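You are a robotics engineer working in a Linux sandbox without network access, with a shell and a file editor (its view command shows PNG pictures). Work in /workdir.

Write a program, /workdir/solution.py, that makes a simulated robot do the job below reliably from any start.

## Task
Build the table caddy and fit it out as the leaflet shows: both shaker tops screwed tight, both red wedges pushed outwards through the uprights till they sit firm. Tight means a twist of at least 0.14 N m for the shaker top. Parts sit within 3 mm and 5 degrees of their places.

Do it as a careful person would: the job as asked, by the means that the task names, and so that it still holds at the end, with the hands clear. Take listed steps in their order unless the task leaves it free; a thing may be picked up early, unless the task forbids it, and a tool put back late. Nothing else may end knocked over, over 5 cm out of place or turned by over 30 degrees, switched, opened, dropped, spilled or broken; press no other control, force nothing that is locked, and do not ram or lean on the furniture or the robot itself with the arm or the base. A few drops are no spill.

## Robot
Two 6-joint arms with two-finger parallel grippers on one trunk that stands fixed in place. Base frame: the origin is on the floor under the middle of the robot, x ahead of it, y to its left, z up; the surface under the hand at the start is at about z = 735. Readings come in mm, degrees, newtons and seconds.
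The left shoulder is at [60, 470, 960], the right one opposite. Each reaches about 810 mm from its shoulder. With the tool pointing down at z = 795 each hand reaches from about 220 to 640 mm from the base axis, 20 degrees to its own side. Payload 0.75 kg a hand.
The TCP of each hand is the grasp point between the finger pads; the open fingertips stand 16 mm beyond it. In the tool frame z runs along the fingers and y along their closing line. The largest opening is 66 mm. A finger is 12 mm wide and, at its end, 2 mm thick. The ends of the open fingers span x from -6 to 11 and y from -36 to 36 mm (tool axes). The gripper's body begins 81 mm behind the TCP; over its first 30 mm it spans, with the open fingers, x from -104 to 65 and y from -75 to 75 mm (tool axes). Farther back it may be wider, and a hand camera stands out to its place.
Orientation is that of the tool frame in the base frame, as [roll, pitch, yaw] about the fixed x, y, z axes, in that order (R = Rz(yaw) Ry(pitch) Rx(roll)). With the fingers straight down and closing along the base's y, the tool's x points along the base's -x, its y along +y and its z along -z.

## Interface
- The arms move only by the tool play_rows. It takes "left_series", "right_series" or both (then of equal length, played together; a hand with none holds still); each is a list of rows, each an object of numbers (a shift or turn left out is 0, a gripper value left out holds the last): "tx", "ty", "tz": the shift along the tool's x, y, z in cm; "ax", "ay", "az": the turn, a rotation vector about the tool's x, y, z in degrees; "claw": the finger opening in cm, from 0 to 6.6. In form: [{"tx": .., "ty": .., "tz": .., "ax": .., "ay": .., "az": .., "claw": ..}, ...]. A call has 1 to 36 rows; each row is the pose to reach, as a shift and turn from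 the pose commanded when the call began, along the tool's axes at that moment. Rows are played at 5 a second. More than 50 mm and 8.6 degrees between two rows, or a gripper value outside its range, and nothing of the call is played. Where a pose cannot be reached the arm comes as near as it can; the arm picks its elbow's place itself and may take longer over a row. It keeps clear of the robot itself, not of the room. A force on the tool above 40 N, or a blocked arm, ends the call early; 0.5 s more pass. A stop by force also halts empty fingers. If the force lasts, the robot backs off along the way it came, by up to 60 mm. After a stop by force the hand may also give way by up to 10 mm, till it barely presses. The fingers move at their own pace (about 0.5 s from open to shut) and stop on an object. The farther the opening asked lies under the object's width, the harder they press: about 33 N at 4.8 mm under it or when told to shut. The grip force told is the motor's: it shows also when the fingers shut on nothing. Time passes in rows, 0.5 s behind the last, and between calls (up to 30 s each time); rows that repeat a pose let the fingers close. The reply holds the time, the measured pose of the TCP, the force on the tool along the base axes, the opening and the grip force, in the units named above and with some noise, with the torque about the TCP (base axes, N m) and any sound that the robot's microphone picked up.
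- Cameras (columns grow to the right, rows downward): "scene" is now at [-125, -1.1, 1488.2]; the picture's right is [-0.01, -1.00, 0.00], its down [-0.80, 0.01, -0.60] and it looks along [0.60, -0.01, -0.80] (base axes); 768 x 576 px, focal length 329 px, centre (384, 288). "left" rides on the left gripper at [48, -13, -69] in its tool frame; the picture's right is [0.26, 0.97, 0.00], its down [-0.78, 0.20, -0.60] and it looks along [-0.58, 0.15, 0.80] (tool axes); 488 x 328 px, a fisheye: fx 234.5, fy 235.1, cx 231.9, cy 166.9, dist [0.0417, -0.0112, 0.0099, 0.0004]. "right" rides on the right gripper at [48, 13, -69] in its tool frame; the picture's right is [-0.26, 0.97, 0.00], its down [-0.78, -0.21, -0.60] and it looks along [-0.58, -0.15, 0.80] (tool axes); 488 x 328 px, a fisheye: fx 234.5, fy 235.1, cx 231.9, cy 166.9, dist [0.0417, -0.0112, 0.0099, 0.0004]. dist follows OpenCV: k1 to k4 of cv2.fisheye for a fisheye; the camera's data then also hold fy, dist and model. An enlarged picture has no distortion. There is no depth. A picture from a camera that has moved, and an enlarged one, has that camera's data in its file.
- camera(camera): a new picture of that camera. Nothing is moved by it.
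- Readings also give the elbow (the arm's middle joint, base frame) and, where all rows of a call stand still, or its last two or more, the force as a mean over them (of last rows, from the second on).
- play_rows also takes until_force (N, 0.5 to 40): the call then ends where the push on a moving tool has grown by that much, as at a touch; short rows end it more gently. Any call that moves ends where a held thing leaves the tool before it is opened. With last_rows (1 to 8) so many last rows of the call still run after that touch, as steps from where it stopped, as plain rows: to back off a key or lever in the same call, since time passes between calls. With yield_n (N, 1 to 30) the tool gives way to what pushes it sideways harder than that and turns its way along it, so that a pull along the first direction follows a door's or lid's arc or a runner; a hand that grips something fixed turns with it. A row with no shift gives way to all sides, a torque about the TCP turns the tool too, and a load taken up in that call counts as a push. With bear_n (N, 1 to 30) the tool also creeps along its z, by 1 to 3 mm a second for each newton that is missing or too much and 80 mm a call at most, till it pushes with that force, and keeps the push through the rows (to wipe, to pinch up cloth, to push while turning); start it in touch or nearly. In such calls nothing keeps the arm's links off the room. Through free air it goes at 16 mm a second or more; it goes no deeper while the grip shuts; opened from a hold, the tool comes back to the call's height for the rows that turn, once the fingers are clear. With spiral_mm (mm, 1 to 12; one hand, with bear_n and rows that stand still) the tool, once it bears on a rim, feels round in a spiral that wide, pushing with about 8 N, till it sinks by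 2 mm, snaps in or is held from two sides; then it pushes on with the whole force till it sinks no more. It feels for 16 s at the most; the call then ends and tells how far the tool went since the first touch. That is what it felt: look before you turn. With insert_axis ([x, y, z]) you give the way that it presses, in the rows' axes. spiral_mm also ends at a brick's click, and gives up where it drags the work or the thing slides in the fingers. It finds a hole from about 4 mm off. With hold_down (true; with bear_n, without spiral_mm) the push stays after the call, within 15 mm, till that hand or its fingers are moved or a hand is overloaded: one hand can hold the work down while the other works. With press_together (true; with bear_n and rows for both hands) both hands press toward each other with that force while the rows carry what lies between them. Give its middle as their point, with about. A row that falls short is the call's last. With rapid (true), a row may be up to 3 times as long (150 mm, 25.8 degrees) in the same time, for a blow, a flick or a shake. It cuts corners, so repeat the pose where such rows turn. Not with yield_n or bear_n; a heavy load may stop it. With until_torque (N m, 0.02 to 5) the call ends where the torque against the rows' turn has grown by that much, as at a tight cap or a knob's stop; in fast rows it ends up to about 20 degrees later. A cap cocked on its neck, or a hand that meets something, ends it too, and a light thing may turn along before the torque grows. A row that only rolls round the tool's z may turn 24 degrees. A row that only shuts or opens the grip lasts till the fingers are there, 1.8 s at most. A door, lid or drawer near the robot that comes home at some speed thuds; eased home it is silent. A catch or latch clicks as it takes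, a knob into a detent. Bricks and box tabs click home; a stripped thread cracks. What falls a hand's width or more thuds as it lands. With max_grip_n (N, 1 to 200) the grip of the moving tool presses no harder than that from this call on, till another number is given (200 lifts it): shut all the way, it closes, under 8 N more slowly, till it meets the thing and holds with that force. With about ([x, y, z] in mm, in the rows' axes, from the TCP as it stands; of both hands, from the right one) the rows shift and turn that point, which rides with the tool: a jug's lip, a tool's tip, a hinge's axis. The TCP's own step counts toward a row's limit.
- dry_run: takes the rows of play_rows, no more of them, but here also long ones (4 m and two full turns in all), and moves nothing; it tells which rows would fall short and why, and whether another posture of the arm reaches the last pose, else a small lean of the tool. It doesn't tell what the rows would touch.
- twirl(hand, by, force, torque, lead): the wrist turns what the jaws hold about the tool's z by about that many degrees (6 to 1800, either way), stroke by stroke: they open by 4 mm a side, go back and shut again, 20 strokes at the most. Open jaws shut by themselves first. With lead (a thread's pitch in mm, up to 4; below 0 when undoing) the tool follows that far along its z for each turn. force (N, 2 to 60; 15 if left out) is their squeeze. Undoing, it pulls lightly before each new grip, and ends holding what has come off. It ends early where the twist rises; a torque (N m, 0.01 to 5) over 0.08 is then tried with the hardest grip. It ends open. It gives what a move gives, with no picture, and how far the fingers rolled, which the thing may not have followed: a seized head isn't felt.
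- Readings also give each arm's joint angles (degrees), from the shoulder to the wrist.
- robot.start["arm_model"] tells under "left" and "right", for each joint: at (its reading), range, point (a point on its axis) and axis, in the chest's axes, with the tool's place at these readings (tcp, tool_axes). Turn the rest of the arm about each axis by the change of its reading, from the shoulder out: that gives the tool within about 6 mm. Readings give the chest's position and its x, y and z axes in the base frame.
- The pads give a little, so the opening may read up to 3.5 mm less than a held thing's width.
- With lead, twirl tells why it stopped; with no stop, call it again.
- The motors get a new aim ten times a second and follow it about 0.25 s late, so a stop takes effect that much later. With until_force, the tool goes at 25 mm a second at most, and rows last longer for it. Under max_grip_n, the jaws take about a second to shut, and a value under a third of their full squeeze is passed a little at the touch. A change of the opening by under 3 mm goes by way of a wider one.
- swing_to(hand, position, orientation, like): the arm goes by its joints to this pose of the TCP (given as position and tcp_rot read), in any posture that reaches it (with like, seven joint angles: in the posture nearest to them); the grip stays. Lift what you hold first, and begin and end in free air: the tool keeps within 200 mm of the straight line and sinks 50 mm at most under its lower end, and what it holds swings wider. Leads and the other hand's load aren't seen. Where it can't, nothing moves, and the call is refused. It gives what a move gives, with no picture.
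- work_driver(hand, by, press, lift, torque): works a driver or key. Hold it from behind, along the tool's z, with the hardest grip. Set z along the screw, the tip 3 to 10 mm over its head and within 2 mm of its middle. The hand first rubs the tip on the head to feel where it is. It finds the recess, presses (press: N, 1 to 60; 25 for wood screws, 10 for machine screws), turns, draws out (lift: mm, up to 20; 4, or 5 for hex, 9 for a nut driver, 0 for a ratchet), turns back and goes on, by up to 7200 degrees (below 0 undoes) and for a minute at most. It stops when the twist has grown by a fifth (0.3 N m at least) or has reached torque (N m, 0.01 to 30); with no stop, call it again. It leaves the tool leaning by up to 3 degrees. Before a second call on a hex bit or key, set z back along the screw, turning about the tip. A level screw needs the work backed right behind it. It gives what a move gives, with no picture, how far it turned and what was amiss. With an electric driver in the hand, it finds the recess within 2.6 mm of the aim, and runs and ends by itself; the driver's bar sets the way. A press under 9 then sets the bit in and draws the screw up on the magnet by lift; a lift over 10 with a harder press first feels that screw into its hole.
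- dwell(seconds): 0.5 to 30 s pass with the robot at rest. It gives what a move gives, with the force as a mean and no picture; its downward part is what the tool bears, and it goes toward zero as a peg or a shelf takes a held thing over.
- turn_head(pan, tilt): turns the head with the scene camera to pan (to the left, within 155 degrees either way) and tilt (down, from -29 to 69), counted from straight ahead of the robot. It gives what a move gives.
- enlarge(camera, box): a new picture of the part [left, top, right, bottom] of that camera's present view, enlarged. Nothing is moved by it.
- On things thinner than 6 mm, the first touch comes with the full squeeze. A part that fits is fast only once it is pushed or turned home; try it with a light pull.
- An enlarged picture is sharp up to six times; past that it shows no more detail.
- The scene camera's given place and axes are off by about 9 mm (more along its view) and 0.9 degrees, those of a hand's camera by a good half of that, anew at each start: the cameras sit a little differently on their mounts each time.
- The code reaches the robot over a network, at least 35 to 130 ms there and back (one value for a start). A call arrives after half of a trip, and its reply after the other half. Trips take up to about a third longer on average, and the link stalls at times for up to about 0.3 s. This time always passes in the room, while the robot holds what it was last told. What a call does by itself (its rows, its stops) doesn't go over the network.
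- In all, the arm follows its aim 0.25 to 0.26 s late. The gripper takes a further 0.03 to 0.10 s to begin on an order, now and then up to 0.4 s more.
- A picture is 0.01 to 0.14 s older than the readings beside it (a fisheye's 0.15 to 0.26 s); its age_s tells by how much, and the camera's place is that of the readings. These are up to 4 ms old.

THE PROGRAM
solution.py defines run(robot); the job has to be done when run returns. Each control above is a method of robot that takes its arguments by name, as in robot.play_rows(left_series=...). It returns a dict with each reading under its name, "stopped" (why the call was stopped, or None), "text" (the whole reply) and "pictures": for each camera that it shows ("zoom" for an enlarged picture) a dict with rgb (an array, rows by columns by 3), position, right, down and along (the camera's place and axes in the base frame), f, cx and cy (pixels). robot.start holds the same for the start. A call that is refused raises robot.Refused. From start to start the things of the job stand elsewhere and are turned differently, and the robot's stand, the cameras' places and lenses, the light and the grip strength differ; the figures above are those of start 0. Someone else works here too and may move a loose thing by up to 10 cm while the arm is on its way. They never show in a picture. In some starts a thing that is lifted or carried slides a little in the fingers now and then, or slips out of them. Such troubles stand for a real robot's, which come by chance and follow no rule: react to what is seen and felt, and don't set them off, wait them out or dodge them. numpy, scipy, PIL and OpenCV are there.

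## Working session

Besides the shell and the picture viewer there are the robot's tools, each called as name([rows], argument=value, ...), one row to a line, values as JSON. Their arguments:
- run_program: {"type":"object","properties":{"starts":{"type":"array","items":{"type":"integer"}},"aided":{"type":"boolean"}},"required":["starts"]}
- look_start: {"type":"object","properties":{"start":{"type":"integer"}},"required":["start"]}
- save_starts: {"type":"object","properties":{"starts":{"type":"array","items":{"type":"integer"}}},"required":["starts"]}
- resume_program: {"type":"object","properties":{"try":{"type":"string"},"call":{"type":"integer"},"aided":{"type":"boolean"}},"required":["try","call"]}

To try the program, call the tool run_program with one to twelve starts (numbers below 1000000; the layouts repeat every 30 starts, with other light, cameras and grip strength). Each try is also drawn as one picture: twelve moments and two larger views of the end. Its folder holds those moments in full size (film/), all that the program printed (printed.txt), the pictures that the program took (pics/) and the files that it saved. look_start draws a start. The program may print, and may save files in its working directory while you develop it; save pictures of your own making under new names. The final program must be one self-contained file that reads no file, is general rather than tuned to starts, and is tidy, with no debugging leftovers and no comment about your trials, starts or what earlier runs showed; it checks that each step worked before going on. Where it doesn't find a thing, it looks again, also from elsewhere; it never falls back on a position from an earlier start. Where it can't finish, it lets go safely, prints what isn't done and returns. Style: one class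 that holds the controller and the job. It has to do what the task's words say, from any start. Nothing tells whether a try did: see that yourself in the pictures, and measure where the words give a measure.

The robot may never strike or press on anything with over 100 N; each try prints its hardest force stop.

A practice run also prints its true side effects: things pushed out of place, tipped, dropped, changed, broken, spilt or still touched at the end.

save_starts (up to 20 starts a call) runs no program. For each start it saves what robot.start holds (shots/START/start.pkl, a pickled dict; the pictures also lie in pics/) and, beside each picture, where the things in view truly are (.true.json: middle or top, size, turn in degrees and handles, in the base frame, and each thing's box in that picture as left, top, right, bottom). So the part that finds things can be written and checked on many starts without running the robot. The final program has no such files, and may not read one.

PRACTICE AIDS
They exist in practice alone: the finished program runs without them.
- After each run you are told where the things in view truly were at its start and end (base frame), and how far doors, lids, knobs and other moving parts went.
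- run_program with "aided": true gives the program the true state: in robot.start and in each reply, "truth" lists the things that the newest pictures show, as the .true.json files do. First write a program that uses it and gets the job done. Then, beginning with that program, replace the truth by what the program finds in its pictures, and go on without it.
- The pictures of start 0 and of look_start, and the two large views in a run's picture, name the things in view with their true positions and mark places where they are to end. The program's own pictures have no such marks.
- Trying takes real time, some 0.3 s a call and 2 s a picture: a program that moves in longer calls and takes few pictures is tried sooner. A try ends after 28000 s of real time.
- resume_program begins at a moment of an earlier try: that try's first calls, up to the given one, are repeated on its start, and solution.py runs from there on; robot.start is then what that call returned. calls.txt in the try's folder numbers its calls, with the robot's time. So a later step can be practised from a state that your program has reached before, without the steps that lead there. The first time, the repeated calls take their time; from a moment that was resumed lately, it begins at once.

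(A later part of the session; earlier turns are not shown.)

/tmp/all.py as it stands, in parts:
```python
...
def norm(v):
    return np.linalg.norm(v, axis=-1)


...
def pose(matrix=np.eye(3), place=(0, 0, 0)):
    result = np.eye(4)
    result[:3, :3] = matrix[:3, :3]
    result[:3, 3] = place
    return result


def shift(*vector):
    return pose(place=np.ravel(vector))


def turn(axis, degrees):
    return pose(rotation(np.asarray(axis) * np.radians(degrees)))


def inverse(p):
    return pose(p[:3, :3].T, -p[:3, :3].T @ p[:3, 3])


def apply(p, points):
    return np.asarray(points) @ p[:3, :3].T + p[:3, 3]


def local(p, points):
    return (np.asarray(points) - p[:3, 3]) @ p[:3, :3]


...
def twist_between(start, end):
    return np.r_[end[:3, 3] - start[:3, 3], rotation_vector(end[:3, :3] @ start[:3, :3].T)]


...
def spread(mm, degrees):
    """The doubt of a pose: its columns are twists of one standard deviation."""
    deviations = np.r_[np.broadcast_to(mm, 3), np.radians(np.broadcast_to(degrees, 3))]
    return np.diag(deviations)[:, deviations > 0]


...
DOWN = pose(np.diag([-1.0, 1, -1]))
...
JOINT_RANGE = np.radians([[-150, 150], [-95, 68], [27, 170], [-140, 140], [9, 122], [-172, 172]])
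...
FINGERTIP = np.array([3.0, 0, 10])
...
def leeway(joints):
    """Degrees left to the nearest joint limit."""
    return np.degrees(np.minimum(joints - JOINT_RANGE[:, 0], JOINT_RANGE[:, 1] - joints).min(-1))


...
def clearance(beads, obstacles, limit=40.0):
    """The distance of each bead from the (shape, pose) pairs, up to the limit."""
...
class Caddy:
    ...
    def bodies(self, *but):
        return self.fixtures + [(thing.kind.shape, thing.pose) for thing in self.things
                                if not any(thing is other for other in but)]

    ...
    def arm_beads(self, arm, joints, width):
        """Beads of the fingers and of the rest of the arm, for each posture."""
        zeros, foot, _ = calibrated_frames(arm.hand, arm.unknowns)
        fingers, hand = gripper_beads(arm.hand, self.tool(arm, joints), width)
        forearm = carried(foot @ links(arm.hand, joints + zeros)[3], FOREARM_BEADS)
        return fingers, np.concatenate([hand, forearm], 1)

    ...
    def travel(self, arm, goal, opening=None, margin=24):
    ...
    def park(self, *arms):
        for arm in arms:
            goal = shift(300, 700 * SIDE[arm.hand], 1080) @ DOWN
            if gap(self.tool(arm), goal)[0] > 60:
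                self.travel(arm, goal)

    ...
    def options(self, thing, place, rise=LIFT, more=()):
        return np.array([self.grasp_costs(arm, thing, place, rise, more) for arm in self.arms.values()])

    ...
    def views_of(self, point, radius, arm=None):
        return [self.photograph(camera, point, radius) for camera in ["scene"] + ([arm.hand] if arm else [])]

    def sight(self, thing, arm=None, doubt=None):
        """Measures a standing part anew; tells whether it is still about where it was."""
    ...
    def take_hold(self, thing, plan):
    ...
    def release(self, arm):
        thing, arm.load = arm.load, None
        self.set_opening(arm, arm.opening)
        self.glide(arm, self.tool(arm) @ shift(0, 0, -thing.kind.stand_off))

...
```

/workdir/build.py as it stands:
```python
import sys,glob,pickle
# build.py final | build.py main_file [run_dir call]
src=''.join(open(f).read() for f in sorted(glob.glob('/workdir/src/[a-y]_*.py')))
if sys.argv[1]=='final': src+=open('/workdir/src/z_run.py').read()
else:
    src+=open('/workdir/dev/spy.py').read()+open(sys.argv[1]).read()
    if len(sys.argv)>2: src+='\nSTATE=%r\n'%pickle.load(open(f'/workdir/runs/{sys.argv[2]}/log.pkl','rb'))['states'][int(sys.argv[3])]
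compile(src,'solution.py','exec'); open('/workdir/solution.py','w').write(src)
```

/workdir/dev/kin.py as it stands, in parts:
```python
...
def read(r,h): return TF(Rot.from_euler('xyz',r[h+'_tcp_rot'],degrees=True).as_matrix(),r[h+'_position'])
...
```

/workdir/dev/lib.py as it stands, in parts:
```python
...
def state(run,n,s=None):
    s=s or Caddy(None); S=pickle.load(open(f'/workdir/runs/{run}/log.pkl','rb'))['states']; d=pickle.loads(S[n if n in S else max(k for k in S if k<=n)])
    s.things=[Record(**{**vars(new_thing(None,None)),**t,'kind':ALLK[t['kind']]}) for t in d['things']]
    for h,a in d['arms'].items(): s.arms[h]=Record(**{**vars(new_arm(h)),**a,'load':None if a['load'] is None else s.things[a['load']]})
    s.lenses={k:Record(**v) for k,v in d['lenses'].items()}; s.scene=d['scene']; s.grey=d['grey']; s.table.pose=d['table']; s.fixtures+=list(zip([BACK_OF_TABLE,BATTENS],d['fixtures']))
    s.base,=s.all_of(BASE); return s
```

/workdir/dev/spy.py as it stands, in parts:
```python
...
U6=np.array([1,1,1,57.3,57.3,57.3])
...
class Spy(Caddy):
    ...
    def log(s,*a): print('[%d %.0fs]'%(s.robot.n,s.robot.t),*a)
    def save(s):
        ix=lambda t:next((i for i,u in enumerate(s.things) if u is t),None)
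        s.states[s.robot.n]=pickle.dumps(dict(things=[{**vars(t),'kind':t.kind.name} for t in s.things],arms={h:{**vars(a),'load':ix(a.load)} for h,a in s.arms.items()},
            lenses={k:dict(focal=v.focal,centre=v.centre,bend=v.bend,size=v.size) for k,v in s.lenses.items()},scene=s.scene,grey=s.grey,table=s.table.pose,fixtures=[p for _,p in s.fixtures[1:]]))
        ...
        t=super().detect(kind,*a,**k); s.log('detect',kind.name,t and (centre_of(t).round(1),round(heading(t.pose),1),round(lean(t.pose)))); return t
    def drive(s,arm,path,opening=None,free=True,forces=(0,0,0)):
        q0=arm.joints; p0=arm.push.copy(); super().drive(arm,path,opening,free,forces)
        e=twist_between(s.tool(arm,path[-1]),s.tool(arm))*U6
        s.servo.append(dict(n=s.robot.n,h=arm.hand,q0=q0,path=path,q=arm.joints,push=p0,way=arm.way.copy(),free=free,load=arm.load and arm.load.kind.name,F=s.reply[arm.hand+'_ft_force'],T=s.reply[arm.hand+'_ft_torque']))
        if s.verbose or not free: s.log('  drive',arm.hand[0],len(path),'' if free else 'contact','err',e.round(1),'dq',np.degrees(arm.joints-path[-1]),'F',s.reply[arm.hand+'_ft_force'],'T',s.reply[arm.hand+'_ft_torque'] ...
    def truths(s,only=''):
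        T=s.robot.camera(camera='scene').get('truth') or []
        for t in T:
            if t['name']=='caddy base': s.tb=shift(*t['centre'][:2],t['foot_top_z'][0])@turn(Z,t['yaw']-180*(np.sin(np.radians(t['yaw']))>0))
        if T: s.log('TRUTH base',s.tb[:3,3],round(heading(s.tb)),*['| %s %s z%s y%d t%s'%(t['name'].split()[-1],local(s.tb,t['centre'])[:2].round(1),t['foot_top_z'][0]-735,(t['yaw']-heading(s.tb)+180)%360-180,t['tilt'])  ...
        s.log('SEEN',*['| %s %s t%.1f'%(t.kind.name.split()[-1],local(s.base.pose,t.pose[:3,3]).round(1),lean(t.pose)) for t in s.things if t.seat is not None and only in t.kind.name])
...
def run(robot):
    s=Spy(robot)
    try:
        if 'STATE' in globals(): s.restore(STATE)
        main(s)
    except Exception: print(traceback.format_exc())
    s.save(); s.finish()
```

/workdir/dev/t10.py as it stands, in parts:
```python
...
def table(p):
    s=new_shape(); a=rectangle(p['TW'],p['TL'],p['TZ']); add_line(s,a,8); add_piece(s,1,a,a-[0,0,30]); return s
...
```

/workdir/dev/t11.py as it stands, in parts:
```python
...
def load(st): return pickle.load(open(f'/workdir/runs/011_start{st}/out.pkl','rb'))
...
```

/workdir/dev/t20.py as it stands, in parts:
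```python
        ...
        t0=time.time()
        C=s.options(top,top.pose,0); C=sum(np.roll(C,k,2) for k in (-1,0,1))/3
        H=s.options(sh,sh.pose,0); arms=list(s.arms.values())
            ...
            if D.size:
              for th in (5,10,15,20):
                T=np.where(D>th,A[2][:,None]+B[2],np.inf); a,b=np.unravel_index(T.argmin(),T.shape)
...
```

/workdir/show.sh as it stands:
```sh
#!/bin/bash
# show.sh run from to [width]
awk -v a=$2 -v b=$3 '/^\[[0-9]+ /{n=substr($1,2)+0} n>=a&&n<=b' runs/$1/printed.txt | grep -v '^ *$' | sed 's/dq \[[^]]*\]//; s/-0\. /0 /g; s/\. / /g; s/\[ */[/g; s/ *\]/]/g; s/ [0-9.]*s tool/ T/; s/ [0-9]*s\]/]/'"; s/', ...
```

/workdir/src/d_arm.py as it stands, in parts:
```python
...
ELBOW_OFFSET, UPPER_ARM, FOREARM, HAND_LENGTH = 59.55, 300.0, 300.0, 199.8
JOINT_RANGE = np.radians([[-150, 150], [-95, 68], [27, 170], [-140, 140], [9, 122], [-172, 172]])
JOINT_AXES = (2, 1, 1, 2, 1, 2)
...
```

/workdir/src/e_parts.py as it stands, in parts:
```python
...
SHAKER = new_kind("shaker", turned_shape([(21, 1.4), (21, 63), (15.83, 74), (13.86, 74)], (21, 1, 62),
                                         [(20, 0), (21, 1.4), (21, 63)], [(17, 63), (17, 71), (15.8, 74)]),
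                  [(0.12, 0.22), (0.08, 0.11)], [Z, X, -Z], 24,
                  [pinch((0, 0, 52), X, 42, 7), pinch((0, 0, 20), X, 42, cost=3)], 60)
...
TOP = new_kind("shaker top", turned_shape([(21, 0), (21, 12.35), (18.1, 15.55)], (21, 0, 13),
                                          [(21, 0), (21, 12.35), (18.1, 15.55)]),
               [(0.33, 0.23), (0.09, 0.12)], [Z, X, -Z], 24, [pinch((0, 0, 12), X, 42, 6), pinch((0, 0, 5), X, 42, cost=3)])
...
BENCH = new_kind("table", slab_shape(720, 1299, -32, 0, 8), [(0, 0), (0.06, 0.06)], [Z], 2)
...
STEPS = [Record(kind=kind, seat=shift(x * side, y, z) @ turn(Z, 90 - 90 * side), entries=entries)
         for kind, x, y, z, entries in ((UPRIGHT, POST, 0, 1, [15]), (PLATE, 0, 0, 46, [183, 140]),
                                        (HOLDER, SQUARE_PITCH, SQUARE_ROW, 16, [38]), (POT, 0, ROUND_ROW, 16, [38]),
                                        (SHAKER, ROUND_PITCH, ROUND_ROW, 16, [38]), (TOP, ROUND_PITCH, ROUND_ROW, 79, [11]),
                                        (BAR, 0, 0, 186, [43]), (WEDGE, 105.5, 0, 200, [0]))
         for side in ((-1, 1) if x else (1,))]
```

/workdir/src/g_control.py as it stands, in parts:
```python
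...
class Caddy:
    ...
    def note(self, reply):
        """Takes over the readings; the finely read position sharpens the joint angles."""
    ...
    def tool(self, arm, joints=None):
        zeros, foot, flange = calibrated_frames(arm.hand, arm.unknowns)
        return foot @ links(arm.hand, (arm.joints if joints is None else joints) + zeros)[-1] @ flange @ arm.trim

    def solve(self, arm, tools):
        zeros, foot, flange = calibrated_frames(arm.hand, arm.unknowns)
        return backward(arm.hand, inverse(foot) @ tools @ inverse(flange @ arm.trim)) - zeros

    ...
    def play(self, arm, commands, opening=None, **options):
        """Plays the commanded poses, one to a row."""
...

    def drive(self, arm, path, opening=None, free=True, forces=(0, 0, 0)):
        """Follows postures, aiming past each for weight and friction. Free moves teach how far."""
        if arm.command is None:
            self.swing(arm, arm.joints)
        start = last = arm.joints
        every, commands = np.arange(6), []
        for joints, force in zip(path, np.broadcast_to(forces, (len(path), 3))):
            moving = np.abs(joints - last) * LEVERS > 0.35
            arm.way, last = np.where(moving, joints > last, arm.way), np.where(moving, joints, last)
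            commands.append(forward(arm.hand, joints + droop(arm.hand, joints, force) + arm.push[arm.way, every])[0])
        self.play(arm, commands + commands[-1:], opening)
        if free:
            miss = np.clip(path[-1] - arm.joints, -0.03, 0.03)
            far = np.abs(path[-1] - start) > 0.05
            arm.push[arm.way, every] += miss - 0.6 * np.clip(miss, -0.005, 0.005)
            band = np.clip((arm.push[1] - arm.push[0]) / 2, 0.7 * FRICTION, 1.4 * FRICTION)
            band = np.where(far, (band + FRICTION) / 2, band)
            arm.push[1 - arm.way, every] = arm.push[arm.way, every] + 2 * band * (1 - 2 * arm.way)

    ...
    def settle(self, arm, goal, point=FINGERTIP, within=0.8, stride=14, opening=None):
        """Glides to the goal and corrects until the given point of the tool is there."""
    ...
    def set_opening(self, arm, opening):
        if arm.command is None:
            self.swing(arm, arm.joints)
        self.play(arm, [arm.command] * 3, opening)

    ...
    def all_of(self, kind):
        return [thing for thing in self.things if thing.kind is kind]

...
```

```bash
cd /workdir && sed -i 's/for th in (5,10,15,20):/for th in (-20,-10,D.max()-.1):/' dev/t20.py && cat >> dev/t20.py <<'E'
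        if run.endswith('7'):
          for i,arm in enumerate(arms):
            for g in range(36):
                if np.isfinite(H[i,g]).sum()>0 and abs(g-18)>3: print(arm.hand[0],'%4d'%(g*10-180),' '.join('%3.1f'%abs(c) if np.isfinite(c) else ' . ' for c in H[i,g]-((g*10-180)/28.65)**2))
E
export OMP_NUM_THREADS=1; python3 dev/t20.py
```

```text
014_start7 [311.3   36.95 814.22] turner left (29, 47)
   >-20: n9 d-20 turner tilt 30 turn 11 cost 2.1; holder tilt -20 turn 6 cost 1.8
   >-15: n1 d-15 turner tilt -40 turn 22 cost 0.3; holder tilt -50 turn 4 cost 3.5
014_start7 [311.3   36.95 814.22] turner right (33, 44)
   >-20: n9 d-18 turner tilt 30 turn 17 cost 1.5; holder tilt -40 turn 20 cost 1.0
   >-10: n2 d-9 turner tilt 20 turn 17 cost 1.3; holder tilt -50 turn 20 cost 3.1
   >-8: n1 d-9 turner tilt 20 turn 17 cost 1.3; holder tilt -50 turn 20 cost 3.1
0.2260265350341797
l  -50  .   .   .   .   .   .   .   .   .   .   .   .   .   .   .   .   .   .   .   .  3.1  .   .   . 
l  -40 0.0 2.1 0.2  .   .   .   .   .   .   .   .   .   .   .   .   .   .   .   .   .  1.0 0.1 0.9 0.9
r  -50  .   .   .   .  3.5  .   .   .   .   .   .   .   .   .   .   .   .   .   .   .   .   .   .   . 
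r  -40 0.9 2.1 0.9  .   .   .   .   .   .   .   .   .   .   .   .   .   .   .   .   .   .  1.1 0.0 0.9
014_start7 [314.21 -95.02 814.09] turner left (23, 49)
   >-20: n2 d-18 turner tilt 30 turn 19 cost 1.3; holder tilt -40 turn 21 cost 1.8
   >-18: n1 d-18 turner tilt 30 turn 19 cost 1.3; holder tilt -40 turn 21 cost 1.8
014_start7 [314.21 -95.02 814.09] turner right (38, 31)
   >-20: n12 d-20 turner tilt -30 turn 14 cost 1.1; holder tilt 40 turn 2 cost 1.1
   >-14: n1 d-15 turner tilt 20 turn 1 cost 0.8; holder tilt -50 turn 13 cost 4.0
0.18970942497253418
l  -50  .   .   .   .   .   .   .   .   .   .   .   .   .  4.0  .   .   .   .   .   .   .   .   .   . 
l  -40  .   .   .   .   .   .   .   .   .   .   .   .   .  0.5 0.6 0.0 2.8 0.7 1.8  .   .   .   .   . 
l   40  .   .  1.1  .   .   .   .   .   .   .   .   .   .   .   .   .   .   .   .   .   .   .   .   . 
r  -50  .   .   .   .   .   .   .   .   .   .   .   .   .   .  5.5  .   .   .   .   .   .   .   .   . 
r  -40  .   .   .   .   .   .   .   .   .   .   .   .   .   .  0.2 0.0 2.8 0.0 0.6 0.5 0.0 1.8  .   . 
r   40  .   .  0.3  .   .   .   .   .   .   .   .   .   .   .   .   .   .   .   .   .   .   .   .   . 
014_start0 [355.38  35.32 814.45] turner left (35, 52)
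   >-20: n33 d-20 turner tilt 30 turn 11 cost 0.0; holder tilt -20 turn 6 cost 1.7
   >-13: n1 d-13 turner tilt -60 turn 23 cost 0.4; holder tilt 10 turn 18 cost 6.1
014_start0 [355.38  35.32 814.45] turner right (30, 55)
   >-20: n56 d-20 turner tilt -30 turn 6 cost 0.1; holder tilt 30 turn 9 cost 0.0
   >-10: n12 d-1 turner tilt -30 turn 6 cost 0.1; holder tilt -60 turn 21 cost 0.6
   >0: n1 d-1 turner tilt -30 turn 6 cost 0.1; holder tilt -60 turn 21 cost 0.6
0.21336054801940918
014_start0 [355.03 -96.68 814.6 ] turner left (21, 66)
   >-20: n45 d-20 turner tilt -30 turn 6 cost 0.2; holder tilt 30 turn 19 cost 0.1
   >-10: n11 d-1 turner tilt -30 turn 6 cost 0.2; holder tilt -60 turn 7 cost 1.4
   >0: n1 d-1 turner tilt -30 turn 5 cost 0.5; holder tilt -60 turn 6 cost 2.3
014_start0 [355.03 -96.68 814.6 ] turner right (45, 35)
   >-20: n22 d-19 turner tilt 30 turn 2 cost 1.0; holder tilt -40 turn 0 cost 0.7
   >-14: n1 d-14 turner tilt -60 turn 13 cost 0.6; holder tilt 20 turn 11 cost 2.1
0.19806361198425293
```

```bash
cd /workdir && python3 - <<'E'
p='src/g_control.py'; s=open(p).read()
s=s.replace("def drive(self, arm, path, opening=None, free=True, forces=(0, 0, 0)):","def drive(self, arm, path, opening=None, free=True, forces=(0, 0, 0), **options):")
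s=s.replace("self.play(arm, commands + commands[-1:], opening)","self.play(arm, commands + commands[-1:], opening, **options)")
open(p,'w').write(s)
p='dev/spy.py'; s=open(p).read()
s=s.replace("free=True,forces=(0,0,0)):","free=True,forces=(0,0,0),**o):").replace("opening,free,forces)","opening,free,forces,**o)")
open(p,'w').write(s)
import pickle; print(sorted(pickle.load(open('runs/016_start7/log.pkl','rb'))['states']))
E
tail -5 runs/016_start7/calls.txt | cut -c1-150; head -3 runs/016_start7/calls.txt | cut -c1-150
cat > dev/m6.py <<'E'
def stroke_plan(s,top,n):
    costs=s.options(top,top.pose,0)
    tools=top.pose@TOP.turns@TOP.grasps[:,None]
    joints=np.array([s.solve(arm,tools) for arm in s.arms.values()])
    costs[np.abs(joints-np.roll(joints,1,2)).max(-1)>0.8]=np.inf
    total=sum(np.roll(costs,k,2) for k in range(n))
    side,grasp,start=np.unravel_index(total.argmin(),total.shape)
    return Record(arm=list(s.arms.values())[side],grasp=grasp,turn=TOP.turns[start])
def main(s):
    s.note(s.robot.dwell(seconds=0.5)); s.truths()
    thing=min(s.all_of(TOP),key=lambda t:t.pose[0,3])
    sh=min(s.all_of(SHAKER),key=lambda t:norm(t.pose[:3,3]-thing.pose[:3,3]))
    thing.pose=shift(*sh.pose[:2,3],s.base.pose[2,3]+81)
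    plan=stroke_plan(s,thing,3); arm=plan.arm; s.log(arm.hand,plan.grasp)
    s.take_hold(thing,plan); s.save()
    axis=thing.pose; grasp=TOP.grasps[plan.grasp]
    path=s.solve(arm,np.array([axis@turn(Z,-a)@grasp for a in np.linspace(0,24,13)]))
    arm.load=None
    for press,thrs in ((0,[.03,.06,.1]),(20,[.08,.11,.14,.17,.2]),(32,[.14,.17,.2,.24,.28]),(42,[.17,.2,.24,.28,.33])):
      for thr in thrs:
        F=np.array([0,0,-press])
        if not press: s.set_opening(arm,54)
        s.drive(arm,path[[0,0,0]],free=False,forces=np.outer([.4,.8,1],F))
        s.log('PRESS',press,'thr',thr); stop=False
        try: s.drive(arm,path[1:],free=False,forces=F,until_torque=thr)
        except RuntimeError as e: stop=True; s.log('   F',s.reply[arm.hand+'_ft_force'],s.reply[arm.hand+'_ft_torque'],'turned',np.degrees(arm.joints-path[0])[5])
        if not stop: s.drive(arm,path[[-1,-1,-1]],free=False,forces=np.outer([.5,0.1,0.1],F))
        s.set_opening(arm,54)
        s.log('  open',local(axis,apply(s.tool(arm),FINGERTIP)))
        s.truths('shaker')
        s.settle(arm,axis@grasp); s.set_opening(arm,0)
        if not stop: break
    arm.load=thing; s.release(arm)
E
python3 build.py dev/m6.py 016_start7 180
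```

```text
[2, 23, 28, 38, 46, 58, 72, 81, 89, 99, 107, 119, 129, 138, 147, 158, 169, 178, 180]
571 883.9 s play_rows
572 885.1 s play_rows
573 886.5 s play_rows
574 887.8 s play_rows
575 890.0 s play_rows
1 0.1 s camera
2 0.2 s camera
3 2.8 s swing_to
```

resume_program(try="016_start7", call=575, aided=true)

```text
start 7: the program ran to its end; ended at 978 s after 60 calls; force stops 0; side effects: none; picture: runs/017_start7/film.png
truly, at the start (base frame, mm): caddy base middle [481.0, 50.0, 743.0], turned -18.0 degrees; pierced plate middle [515.0, 350.0, 755.0], turned -90.0 degrees; handle bar middle [272.0, 33.0, 742.0], turned 88.0 degrees; dark upright middle [570.0, -160.0, 852.0], turned -90.0 degrees; red wedge middle [276.0, -250.0, 743.0], turned -110.0 degrees; lacquered holder middle [338.0, 280.0, 794.0], turned -117.0 degrees; spice shaker middle [553.0, -357.0, 772.0], turned -28.0 degrees; dark upright middle [570.0, -240.0, 852.0], turned -90.0 degrees; red wedge middle [667.0, -132.0, 743.0], turned -141.0 degrees; lacquered holder middle [335.0, 495.0, 794.0], turned 110.0 degrees; spice shaker middle [421.0, -235.0, 772.0], turned 14.0 degrees; toothpick pot middle [427.0, -298.0, 766.0], turned 33.0 degrees; shaker top middle [661.0, -395.0, 743.0], turned -10.0 degrees; shaker top middle [416.0, -390.0, 743.0], turned -16.0 degrees
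truly, at the end (base frame, mm): caddy base middle [358.0, -43.0, 743.0], turned -90.0 degrees; pierced plate middle [359.0, -42.0, 785.0], turned -90.0 degrees; handle bar middle [457.0, -496.0, 742.0], turned 13.0 degrees; dark upright middle [359.0, 66.0, 850.0], turned -90.0 degrees; red wedge middle [276.0, -250.0, 743.0], turned -110.0 degrees; lacquered holder middle [416.0, -89.0, 810.0], turned -90.0 degrees; spice shaker middle [304.0, 24.0, 788.0], turned 121.0 degrees; dark upright middle [358.0, -150.0, 850.0], turned -90.0 degrees; red wedge middle [667.0, -132.0, 743.0], turned -141.0 degrees; lacquered holder middle [417.0, 4.0, 810.0], turned 180.0 degrees; spice shaker middle [303.0, -107.0, 788.0], turned -175.0 degrees; toothpick pot middle [303.0, -42.0, 782.0], turned 106.0 degrees; shaker top middle [303.0, -107.0, 823.0], turned 85.0 degrees
```

```bash
cd /workdir && ./show.sh 017_start7 0 400 190 | grep -v SEEN | sed 's/contact err//; s/TRUTH base.*z16.0 y-149 t0 |//; s/ Tz [-0-9.]*//' | head -120
```

```text
[2]  upright [107 1.] z1.0 y0 t0 | 
[2] right 55
[5] measure [sr] m0.92 n179 s1.4 T [0.4 -0.1 -0.5 0 0 0] | shaker top m0.92 n179 [0.4 0 0.1 0 0 0]
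[9] drive r 6  [0.4 0.9 1.6 0.1 -0.1 -0.1] F [0.2, 0.7, 2.3] T [-0.14, 0.06, 0.01] Tz0 -0.041 w 54.5
[12] drive r 3  [0.5 0.3 0.2 0.1 -0.1 -0.1] F [-0.3, -0.9, 1.9] T [-0.09, 0.0, 0.02] Tz0 -0.035 w 54.2
[12] PRESS 0 thr 0.03
[13] drive r 12  [-0.1 0 0 0.2 0 -0.1] F [-2.2, -3.6, -0.7] T [0.1, -0.06, 0.01] Tz0 0.010 w 54.2
[14] drive r 3  [-0.2 1 0.4 0.2 0.1 -0.1] F [-1.5, -2.2, 0.7] T [0.13, 0.0, -0.01] Tz0 0.024 w 54.2
[15] open [0.37 1.05 12.4]
[16]  shaker [65 -54.] z16.0 y-9 t0 | top [65 -54.] z80.0 y-106 t0
[19] drive r 3  [-0.3 0.6 0 0 0.2 0] F [-0.8, -1.3, 17.1] T [-0.17, 0.16, -0.06] Tz0 0.010 w 40.2
[19] PRESS 20 thr 0.08
 !! 20 play_rows stopped in row 3 (right hand): the torque grew by the amount asked; the commanded pose is now the measured one | right joints allow a turn about the tools z of: [220.0, -120
[20] F [-0.1, 1.2, 2.6] [-0.15, 0.14, -0.1] turned 0.9523239581933853
[22] open [-0.19 0.96 12.41]
[23]  shaker [65 -55.] z16.0 y-11 t0 | top [65 -55.] z80.0 y-107 t0
[27] drive r 3  [-0.8 0.3 -0.1 -0.1 0 -0.1] F [-0.6, -2.1, 15.7] T [-0.43, 0.14, -0.05] Tz0 -0.042 w 40.2
[27] PRESS 20 thr 0.11
 !! 28 play_rows stopped in row 4 (right hand): the torque grew by the amount asked; the commanded pose is now the measured one | right joints allow a turn about the tools z of: [220.0, -120
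[28] F [-0.5, 0.0, 3.9] [0.02, -0.02, 0.0] turned 4.985787485451219
[30] open [-0.21 0.68 12.58]
[31]  shaker [64 -55.] z16.0 y-16 t0 | top [64 -55.] z80.0 y-113 t0
[34] drive r 3  [0.9 0.2 -1.4 0 0 -0.4] F [-1.7, -3.9, 14.0] T [-0.25, 0.02, -0.06] Tz0 0.013 w 40.8
[34] PRESS 20 thr 0.14
[35] drive r 12  [-1.1 0.3 -2.3 -0.2 0.3 0.3] F [-1.9, -5.4, 11.9] T [0.05, -0.06, 0.06] Tz0 -0.044 w 40.2
[36] drive r 3  [-0.4 -0.7 -1.8 -0.3 0.3 -0.2] F [2.4, 3.2, -0.8] T [0.13, -0.09, 0.03] Tz0 -0.002 w 40.2
[37] open [-0.51 -0.85 10.4]
[38]  shaker [64 -55.] z16.0 y-36 t0 | top [64 -55.] z80.0 y-132 t0
[41] drive r 3  [-1 -0.4 -1.3 0.1 0.7 0.5] F [0.0, -1.1, 20.4] T [-0.2, -0.01, 0.01] Tz0 -0.041 w 40.5
[41] PRESS 32 thr 0.14
[42] drive r 12  [-1.7 0.8 -1.9 0.4 0.7 1] F [-2.6, -5.5, 20.1] T [-0.02, -0.05, 0.16] Tz0 -0.152 w 40.5
[43] drive r 3  [-0.8 0.6 1.1 0 0.3 0.1] F [-0.3, -1.8, -0.7] T [0.14, -0.05, -0.03] Tz0 0.052 w 40.5
[44] open [0.75 0.68 13.31]
[45]  shaker [64 -55.] z16.0 y-57 t0 | top [64 -55.] z80.0 y-158 t0
[48] drive r 3  [-0.2 -0.3 -7.4 -0.3 0.6 0.3] F [1.0, 0.0, 20.3] T [-0.13, -0.04, -0.01] Tz0 -0.006 w 41.0
[48] PRESS 42 thr 0.17
[49] drive r 12  [-2.3 -0.1 -7.6 -0.2 0.9 0.2] F [-0.7, -3.3, 19.7] T [0.1, -0.24, 0.08] Tz0 -0.032 w 41.0
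[50] drive r 3  [-1.5 0.8 -2.7 -0.3 0.4 -0.1] F [1.6, 2.2, 0.2] T [-0.1, 0.05, -0.02] Tz0 0.002 w 40.8
[51] open [-0.1 1.63 10.71]
[52]  shaker [65 -56.] z16.0 y-85 t0 | top [65 -56.] z80.0 y175 t0
[58] >> release right
[60] wall 65 robot 64
```

```bash
cd /workdir && cat > dev/t21.py <<'E'
exec(open('/workdir/dev/lib.py').read())
from scipy.spatial.distance import cdist
JOINT_RANGE[3]=np.radians([-172,172])
def pair(A,B):
    a=A.reshape(-1,4); out=[]
    for b in B: out.append((cdist(a[:,:3],b[:,:3])-a[:,3:]-b[:,3]).min(1).reshape(len(A),-1).min(1))
    return np.array(out).T
for x,y in ((370,-30),(411,-30),(411,0),(440,0)):
    s=state('014_start0',401); D=shift(x,y,735)@turn(Z,-90)@inverse(s.base.pose)
    for top,st in zip(s.all_of(TOP),STEPS[8:10]): top.pose=s.base.pose@shift(0,0,1)@st.seat; top.seat=st.seat
    s.things=[t for t in s.things if t.seat is not None or t is s.base]
    for t in s.things: t.pose=D@t.pose
    arms=list(s.arms.values())
    for top in s.all_of(TOP):
        sh=min(s.all_of(SHAKER),key=lambda t:norm(t.pose[:3,3]-top.pose[:3,3]))
        def cands(arm,th,z):
            at=np.array(list(itertools.product(range(0,360,10),[t for t in range(-80,81,5) if abs(t)>15])))
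            tools=np.array([shift(th.pose[:3,3]+z*Z)@turn(Z,a)@DOWN@turn(Y,t)@shift(-FINGERTIP) for a,t in at])
            q=s.solve(arm,tools); ok=leeway(q)>2; at,q=at[ok],q[ok]
            f,r=s.arm_beads(arm,q,54); ob=s.bodies(top,sh)+[(BENCH.shape,s.table.pose)]
            ok=(clearance(f,ob).min(1)>2)&(clearance(r,ob).min(1)>6)
            return at[ok],q[ok],np.concatenate([f[:,12:30],f[:,42:],r],1)[ok]
        for i in (0,1):
            A=cands(arms[i],top,11); B=cands(arms[1-i],sh,52)
            M=pair(A[2],B[2]); a,b=np.unravel_index(M.argmax(),M.shape)
            print((x,y),top.pose[:2,3].round(),'turner',arms[i].hand[0],'max %.0f'%M.max(),A[0][a],B[0][b],'n>10:',(M>10).sum(),'n>20:',(M>20).sum(),end=' ')
            T=np.where(M>15,np.abs(A[0][:,1:])+0.3*np.abs(B[0][:,1]),999); a,b=np.unravel_index(T.argmin(),M.shape)
            print('least tilt',A[0][a],B[0][b],np.degrees(A[1][a][3:]).round(),np.degrees(B[1][b][3:]).round()) if T.min()<999 else print()
E
export OMP_NUM_THREADS=1; python3 dev/t21.py
```

```text
(370, -30) [314.  36.] turner l max 8 [110  80] [290  20] n>10: 0 n>20: 0 
(370, -30) [314.  36.] turner r max 25 [110 -30] [110  70] n>10: 81 n>20: 16 least tilt [100 -20] [110  65] [ 18.  51. -53.] [-165.   46.   -8.]
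(370, -30) [314. -96.] turner l max 24 [250 -30] [250  70] n>10: 46 n>20: 11 least tilt [70 20] [250  70] [ -21.   60. -126.] [153.  62.   2.]
(370, -30) [314. -96.] turner r max 10 [250  80] [70 20] n>10: 0 n>20: 0 
(411, -30) [355.  36.] turner l max 7 [110  70] [290  20] n>10: 0 n>20: 0 
(411, -30) [355.  36.] turner r max 23 [110 -30] [110  65] n>10: 141 n>20: 10 least tilt [100 -20] [110  65] [ 18.  56. -56.] [-157.   44.  -12.]
(411, -30) [355. -96.] turner l max 22 [240 -30] [240  65] n>10: 61 n>20: 3 least tilt [70 20] [240  65] [ -21.   67. -125.] [163.  50.   3.]
(411, -30) [355. -96.] turner r max 9 [250  70] [70 20] n>10: 0 n>20: 0 
(411, 0) [355.  66.] turner l max 7 [110  70] [290  20] n>10: 0 n>20: 0 
(411, 0) [355.  66.] turner r max 23 [110 -30] [110  65] n>10: 115 n>20: 7 least tilt [100 -20] [110  65] [ 16.  61. -52.] [-154.   47.  -11.]
(411, 0) [355. -66.] turner l max 22 [240 -30] [240  65] n>10: 63 n>20: 3 least tilt [70 20] [240  65] [ -22.   61. -121.] [167.  47.   3.]
(411, 0) [355. -66.] turner r max 9 [250  70] [70 20] n>10: 0 n>20: 0 
(440, 0) [384.  66.] turner l max 8 [290 -75] [290  20] n>10: 0 n>20: 0 
(440, 0) [384.  66.] turner r max 24 [110 -30] [290 -75] n>10: 211 n>20: 17 least tilt [110 -20] [120  60] [ 18.  72. -63.] [-166.   36.  -10.]
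(440, 0) [384. -66.] turner l max 22 [240 -30] [240  65] n>10: 86 n>20: 3 least tilt [70 20] [240  65] [ -22.   65. -120.] [162.  44.   6.]
(440, 0) [384. -66.] turner r max 9 [250  70] [70 20] n>10: 0 n>20: 0 
```

```bash
cd /workdir && sed -i 's/\[27, 170\], \[-140, 140\]/[27, 170], [-170, 170]/' src/d_arm.py && sed -i 's/for th in (-20,-10,D.max()-.1):/for th in (5,10,D.max()-.1):/; s/for k in (-1,0,1))\/3/for k in (0,1))\/2/' dev/t20.py && export OMP_NUM_THREADS=1; python3 dev/t20.py | grep -v '^[lr] '
```

```text
014_start7 [311.3   36.95 814.22] turner left (41, 48)
   >-15: n1 d-15 turner tilt -40 turn 22 cost 0.4; holder tilt -50 turn 4 cost 3.5
014_start7 [311.3   36.95 814.22] turner right (45, 44)
   >-4: n1 d-5 turner tilt 30 turn 18 cost 1.7; holder tilt -50 turn 20 cost 3.0
0.23855829238891602
014_start7 [314.21 -95.02 814.09] turner left (31, 51)
   >5: n1 d8 turner tilt -30 turn 5 cost 0.8; holder tilt 50 turn 10 cost 5.1
   >7: n1 d8 turner tilt -30 turn 5 cost 0.8; holder tilt 50 turn 10 cost 5.1
014_start7 [314.21 -95.02 814.09] turner right (51, 31)
   >-9: n1 d-9 turner tilt 30 turn 3 cost 2.9; holder tilt -50 turn 13 cost 4.0
0.1999375820159912
014_start0 [355.38  35.32 814.45] turner left (49, 52)
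   >-5: n1 d-6 turner tilt 10 turn 19 cost 2.3; holder tilt -60 turn 22 cost 4.5
014_start0 [355.38  35.32 814.45] turner right (44, 56)
   >4: n1 d5 turner tilt 10 turn 19 cost 3.5; holder tilt -60 turn 20 cost 1.5
0.2345428466796875
014_start0 [355.03 -96.68 814.6 ] turner left (32, 70)
   >5: n7 d9 turner tilt -20 turn 6 cost 0.5; holder tilt 60 turn 21 cost 0.9
   >10: n1 d15 turner tilt -30 turn 5 cost 0.7; holder tilt 60 turn 21 cost 0.9
   >14: n1 d15 turner tilt -30 turn 5 cost 0.7; holder tilt 60 turn 21 cost 0.9
014_start0 [355.03 -96.68 814.6 ] turner right (63, 35)
   >-4: n1 d-5 turner tilt 50 turn 4 cost 1.0; holder tilt 30 turn 11 cost 5.5
0.21802067756652832
```

```bash
cd /workdir && cat > dev/two.py <<'E'
from scipy.spatial.distance import cdist
def rings(s,arm,thing,z,sweep,*but):
    """tools round the axis (tilt x turn) from which the hand can sweep so many 10 degree steps"""
    tilts=np.arange(-75,76,5)
    tools=shift(thing.pose[:3,3]+z*Z)@np.array([turn(Z,a) for a in range(0,360,10)])@np.array([DOWN@turn(Y,t)@shift(-FINGERTIP) for t in tilts])[:,None]
    joints=s.solve(arm,np.array([tools,tools@shift(0,0,-40)]))
    good=(leeway(joints).min(0)>0)&(np.abs(joints[0]-joints[1]).max(-1)<0.8)
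    room=np.full(good.shape,-99.); room[good]=99
    ob=s.bodies(*but)+[(BENCH.shape,s.table.pose)]
    for q in joints:
        f,r=s.arm_beads(arm,q[good],54); room[good]=np.min([room[good],clearance(f,ob,20).min(1)+4,clearance(r,ob,20).min(1)],0)
    room[np.abs(joints[0]-np.roll(joints[0],1,1)).max(-1)>0.8]=-99
    room=np.min([np.roll(room,k,1) for k in range(sweep+1)],0)
    i,j=np.nonzero(room>5)
    beads=np.concatenate([np.concatenate([f[:,12:30],f[:,42:],r],1) for k in sorted({0,sweep}) for f,r in [s.arm_beads(arm,joints[0][i,j-k],54)]],1)
    return Record(tools=tools[i,j],room=room[i,j],tilt=tilts[i],beads=beads,arm=arm,q=joints[0][i,j])
def two_plan(s,top,sh):
    best=None
    for a,b in itertools.permutations(s.arms.values()):
        A=rings(s,a,top,12,2,top,sh); B=rings(s,b,sh,52,0,top,sh)
        flat=A.beads.reshape(-1,4)
        M=np.array([(cdist(flat[:,:3],x[:,:3])-flat[:,3:]-x[:,3]).reshape(len(A.beads),-1).min(1) for x in B.beads]).T
        S=np.minimum(M,18)+np.minimum(A.room,11)[:,None]+np.minimum(B.room,11)-np.abs(A.tilt)[:,None]/15-np.abs(B.tilt)/40
        i,j=np.unravel_index(S.argmax(),S.shape)
        print('  turner',a.hand,'S %.1f gap %.0f'%(S[i,j],M[i,j]),A.room[i].round(),B.room[j].round(),A.tilt[i],B.tilt[j],np.degrees(A.q[i,3:]).round(),np.degrees(B.q[j,3:]).round())
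        if best is None or S[i,j]>best[0]: best=(S[i,j],a,A.tools[i],b,B.tools[j])
    return best[1:]
E
cat > dev/t22.py <<'E'
exec(open('/workdir/dev/lib.py').read()); exec(open('/workdir/dev/two.py').read())
for x,y,h in ((370,-30,-90),(411,-30,-90),(411,0,-90),(411,-60,-100),(411,0,-75)):
    s=state('014_start0',401); D=shift(x,y,735)@turn(Z,h)@inverse(s.base.pose)
    for top,st in zip(s.all_of(TOP),STEPS[8:10]): top.pose=s.base.pose@shift(0,0,1)@st.seat; top.seat=st.seat
    s.things=[t for t in s.things if t.seat is not None or t is s.base]
    for t in s.things: t.pose=D@t.pose
    for top in s.all_of(TOP):
        sh=min(s.all_of(SHAKER),key=lambda t:norm(t.pose[:3,3]-top.pose[:3,3])); t0=time.time()
        print(x,y,h,top.pose[:3,3]); two_plan(s,top,sh)
print(time.time()-t0)
E
export OMP_NUM_THREADS=1; python3 dev/t22.py
```

```text
370 -30 -90 [314.  36. 815.]
  turner left S -0.6 gap -17 9.0 10.0 25 -45 [ 26.  37. 109.] [  90.   16. -107.]
  turner right S 34.3 gap 19 13.0 8.0 -20 70 [ 20.  56. -64.] [-166.   55.   -6.]
370 -30 -90 [314. -96. 815.]
  turner left S 32.5 gap 18 12.0 7.0 -20 70 [-15.  53.  30.] [153.  62.   2.]
  turner right S 3.1 gap -15 14.0 11.0 -45 15 [-154.   14.  159.] [ -16.   64. -130.]
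411 -30 -90 [355.  36. 815.]
  turner left S 7.8 gap -8 8.0 10.0 15 -55 [-1. 91. 11.] [-55.  84. 108.]
  turner right S 31.0 gap 17 11.0 6.0 -30 65 [ 33.  54. -78.] [-157.   44.  -12.]
411 -30 -90 [355. -96. 815.]
  turner left S 20.5 gap 5 8.0 10.0 -30 -65 [-30.  49.  55.] [-157.   50.  171.]
  turner right S 3.7 gap -14 19.0 11.0 -65 -15 [-155.   47.  169.] [-14.  68.  41.]
411 0 -90 [355.  66. 815.]
  turner left S 11.4 gap -4 15.0 8.0 -25 -60 [   2.  100. -168.] [-62.  79. 106.]
  turner right S 31.0 gap 17 11.0 6.0 -30 65 [ 31.  57. -73.] [-154.   47.  -11.]
411 0 -90 [355. -66. 815.]
  turner left S 20.5 gap 5 8.0 10.0 -30 -65 [-33.  45.  60.] [-152.   47.  168.]
  turner right S 4.8 gap -13 15.0 12.0 -65 -5 [-85.  62. 136.] [-7. 76. 28.]
411 -60 -100 [367.31  14.72 815.  ]
  turner left S 6.9 gap -5 8.0 9.0 -70 0 [  92.   58. -141.] [  0.  78. -15.]
  turner right S 32.5 gap 18 11.0 7.0 -30 -75 [ 33.  46. -73.] [-142.   56.  163.]
411 -60 -100 [ 344.39 -115.27  815.  ]
  turner left S 17.9 gap -1 12.0 10.0 20 -60 [ -11.   57. -162.] [-156.   45.  170.]
  turner right S 2.1 gap -15 16.0 11.0 -60 25 [-155.   41.  168.] [ -14.   44. -158.]
411 0 -75 [339.83  49.26 815.  ]
  turner left S 10.5 gap -8 13.0 10.0 15 -55 [-3. 87.  1.] [-58.  75. 109.]
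  turner right S 17.5 gap 3 8.0 9.0 15 -60 [ 14.  71. 110.] [ 139.   37. -165.]
411 0 -75 [373.99 -78.24 815.  ]
  turner left S 30.9 gap 16 14.0 7.0 -25 65 [-17.  45.  28.] [124.  50.  20.]
  turner right S 5.9 gap -11 10.0 12.0 -70 10 [-157.   52.  170.] [  3.  75. 134.]
1.1283490657806396
```

```bash
cd /workdir && python3 - <<'E'
import pickle
d=pickle.load(open('shots/0/start.pkl','rb'))
print([ (j['range']) for j in d['arm_model']['left']['joints']] if 'joints' in d['arm_model']['left'] else d['arm_model']['left'])
E
sed -i 's/\[27, 170\], \[-170, 170\]/[27, 170], [-175, 175]/' src/d_arm.py && python3 - <<'E'
p='/workdir/dev/two.py'; s=open(p).read()
s=s.replace("range(0,360,10)","range(0,360,5)").replace(",54)",",51)").replace("tilts=np.arange(-75,76,5)","tilts=np.array(tilts)").replace("z,sweep,*but","z,tilts,sweep,*but")
s=s.replace("    room[np.abs(joints[0]-np.roll(joints[0],1,1)).max(-1)>0.8]=-99\n    room=np.min([np.roll(room,k,1) for k in range(sweep+1)],0)\n","    room=np.min([np.roll(room,k,1) for k in range(sweep+1)],0)\n    room[np.abs(joints[0]-np.roll(joints[0],sweep,1)).max(-1)>0.8]=-99\n")
s=s.replace("top,12,2,top,sh","top,12,[-40,-30,-20,20,30],4,top,sh").replace("sh,52,0,top,sh","sh,53,[-70,-65,-60,60,65,70],0,top,sh")
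open(p,'w').write(s)
E
export OMP_NUM_THREADS=1; python3 dev/t22.py
```

```text
{'at': [54.62, 29.8, 0.0, 51.65, 0.15, 99.64, 54.33], 'range': [[-175.0, 175.0], [-104.0, 70.0], [0.0, 0.0], [2.0, 178.0], [-175.0, 175.0], [-105.0, 126.0], [-175.0, 175.0]], 'point': [[60.0, 470.0, -48.1], [60.0, 470.0, 0.0], [60.0, 470.0, 0.0], [176.2, 306.3, 230.7], [290.8, 145.1, 260.5], [348.0, 64.4, 275.3], [346.6, 65.9, 170.6]], 'axis': [[0.0, 0.0, -1.0], [0.8153, 0.579, 0.0], [0.0, 0.0, 0.0], [0.8153, 0.579, 0.0], [-0.5726, 0.8063, -0.1486], [0.8155, 0.5787, -0.0026], [0.0132, -0.0141, 0.9998]], 'slides': [False, False, False, False, False, False, False], 'tcp': [345.5, 67.2, 75.6], 'tool_axes': [[-0.9999, 0.0046, 0.0124], [0.0048, 0.9999, 0.0141], [-0.0124, 0.0141, -0.9998]]}
370 -30 -90 [314.  36. 815.]Traceback (most recent call last):
  File "/workdir/dev/t22.py", line 9, in <module>
    print(x,y,h,top.pose[:3,3]); two_plan(s,top,sh)
                                 ~~~~~~~~^^^^^^^^^^
  File "<string>", line 24, in two_plan
ValueError: attempt to get argmax of an empty sequence
```

```bash
cd /workdir && sed -i 's/\[27, 170\], \[-175, 175\]/[27, 170], [-171, 171]/' src/d_arm.py && python3 - <<'E'
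p='/workdir/dev/two.py'; s=open(p).read()
s=s.replace("        flat=A.beads","        if not len(A.tools) or not len(B.tools): continue\n        flat=A.beads")
open(p,'w').write(s)
E
export OMP_NUM_THREADS=1; python3 dev/t22.py
```

```text
370 -30 -90 [314.  36. 815.]
  turner right S 35.2 gap 18 13.0 9.0 -20 70 [ 20.  56. -64.] [-166.   55.   -6.]
370 -30 -90 [314. -96. 815.]
  turner left S 33.0 gap 18 12.0 8.0 -20 70 [-15.  53.  30.] [153.  62.   2.]
411 -30 -90 [355.  36. 815.]
  turner left S -3.4 gap -23 20.0 11.0 20 -60 [ 8. 92. 36.] [-64.  74. 113.]
  turner right S 32.2 gap 17 10.0 9.0 -30 65 [ 33.  58. -82.] [-167.   43.   -8.]
411 -30 -90 [355. -96. 815.]
  turner left S 32.9 gap 17 8.0 12.0 -30 65 [-32.  53.  60.] [163.  50.   3.]
  turner right S 4.0 gap -14 16.0 10.0 -30 -60 [-17.  98. 143.] [  61.   68. -108.]
411 0 -90 [355.  66. 815.]
  turner left S 5.4 gap -12 13.0 9.0 -20 -60 [   1.   92. -168.] [-62.  79. 106.]
  turner right S 32.2 gap 17 10.0 9.0 -30 65 [ 31.  61. -77.] [-164.   47.   -8.]
411 0 -90 [355. -66. 815.]
  turner left S 32.9 gap 17 8.0 12.0 -30 65 [-34.  49.  65.] [167.  47.   3.]
  turner right S 8.3 gap -8 8.0 11.0 -20 -60 [ -9.  94. 151.] [  58.   76. -111.]
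411 -60 -100 [367.31  14.72 815.  ]
  turner left S -5.7 gap -24 20.0 10.0 20 -60 [12. 89. 54.] [-58.  89. 111.]
  turner right S 32.1 gap 18 10.0 8.0 -30 65 [ 34.  50. -77.] [-136.   42.  -24.]
411 -60 -100 [ 344.39 -115.27  815.  ]
  turner left S 31.6 gap 18 13.0 6.0 -30 70 [-29.  51.  51.] [163.  62.   1.]
  turner right S 5.0 gap -8 13.0 5.0 -30 -60 [-11.  99. 155.] [  62.   65. -105.]
411 0 -75 [339.83  49.26 815.  ]
  turner left S 7.0 gap -3 7.0 5.0 20 -60 [-0. 95. 10.] [-60.  83. 109.]
  turner right S 31.9 gap 17 10.0 9.0 -30 65 [ 32.  70. -91.] [162.  46.   3.]
411 0 -75 [373.99 -78.24 815.  ]
  turner left S 31.7 gap 16 11.0 8.0 -30 65 [-22.  37.  33.] [124.  49.  20.]
  turner right S -4.0 gap -23 12.0 11.0 -20 -60 [-14.  87. 133.] [  63.   64. -111.]
0.1342329978942871
```

```bash
cd /workdir && cat dev/two.py > dev/m7.py && cat >> dev/m7.py <<'E'
def grab(s,arm,thing,hold,opening,stand=45):
    s.travel(arm,thing.pose@hold@shift(0,0,-stand),opening)
    s.log('at',np.degrees(arm.joints)); s.log(s.sight(thing,arm,spread(0.7,0.5)))
    s.settle(arm,thing.pose@hold@shift(0,0,-19)); s.settle(arm,thing.pose@hold); s.set_opening(arm,0); s.log('w',arm.width,twist_between(thing.pose@hold,s.tool(arm))*U6)
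def main(s):
    s.note(s.robot.dwell(seconds=0.5)); s.truths('shaker')
    top=min(s.all_of(TOP),key=lambda t:t.pose[0,3])
    sh=min(s.all_of(SHAKER),key=lambda t:norm(t.pose[:3,3]-top.pose[:3,3]))
    sh.pose=shift(*sh.pose[:2,3],s.base.pose[2,3]+16.5); top.pose=shift(0,0,64)@sh.pose
    s.park(*s.arms.values())
    a,ta,b,tb=two_plan(s,top,sh); ha=inverse(top.pose)@ta
    s.verbose=True
    grab(s,b,sh,inverse(sh.pose)@tb,51); s.truths('shaker')
    grab(s,a,top,ha,51); s.truths('shaker'); s.save()
    axis=shift(top.pose[:3,3]); hold=inverse(axis)@s.tool(a)
    for k in range(1,15):
        s.drive(a,s.solve(a,(axis@turn(Z,-2*k)@hold)[None]),free=False); s.log('   other',s.reply[b.hand+'_ft_torque'],s.reply[b.hand+'_ft_force']); s.truths('shaker')
    s.views_of(top.pose[:3,3],200)
    s.set_opening(a,51); s.truths('shaker')
E
python3 build.py dev/m7.py 017_start7 60; tail -1 runs/017_start7/calls.txt
```

```text
635 977.9 s play_rows
```

resume_program(try="017_start7", call=635, aided=true)

```text
start 7: the program ran to its end; ended at 1036 s after 60 calls; force stops 0; side effects: none; picture: runs/018_start7/film.png
truly, at the start (base frame, mm): caddy base middle [481.0, 50.0, 743.0], turned -18.0 degrees; pierced plate middle [515.0, 350.0, 755.0], turned -90.0 degrees; handle bar middle [272.0, 33.0, 742.0], turned 88.0 degrees; dark upright middle [570.0, -160.0, 852.0], turned -90.0 degrees; red wedge middle [276.0, -250.0, 743.0], turned -110.0 degrees; lacquered holder middle [338.0, 280.0, 794.0], turned -117.0 degrees; spice shaker middle [553.0, -357.0, 772.0], turned -28.0 degrees; dark upright middle [570.0, -240.0, 852.0], turned -90.0 degrees; red wedge middle [667.0, -132.0, 743.0], turned -141.0 degrees; lacquered holder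 middle [335.0, 495.0, 794.0], turned 110.0 degrees; spice shaker middle [421.0, -235.0, 772.0], turned 14.0 degrees; toothpick pot middle [427.0, -298.0, 766.0], turned 33.0 degrees; shaker top middle [661.0, -395.0, 743.0], turned -10.0 degrees; shaker top middle [416.0, -390.0, 743.0], turned -16.0 degrees
truly, at the end (base frame, mm): caddy base middle [358.0, -43.0, 743.0], turned -90.0 degrees; pierced plate middle [359.0, -42.0, 785.0], turned -90.0 degrees; handle bar middle [457.0, -496.0, 742.0], turned 13.0 degrees; dark upright middle [359.0, 66.0, 850.0], turned -90.0 degrees; red wedge middle [276.0, -250.0, 743.0], turned -110.0 degrees; lacquered holder middle [416.0, -89.0, 810.0], turned -90.0 degrees; spice shaker middle [304.0, 24.0, 788.0], turned 121.0 degrees; dark upright middle [358.0, -150.0, 850.0], turned -90.0 degrees; red wedge middle [667.0, -132.0, 743.0], turned -141.0 degrees; lacquered holder middle [417.0, 4.0, 810.0], turned 180.0 degrees; spice shaker middle [302.0, -108.0, 788.0], turned 157.0 degrees; toothpick pot middle [303.0, -42.0, 782.0], turned 106.0 degrees; shaker top middle [661.0, -395.0, 743.0], turned -10.0 degrees; shaker top middle [302.0, -108.0, 823.0], turned 57.0 degrees
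```

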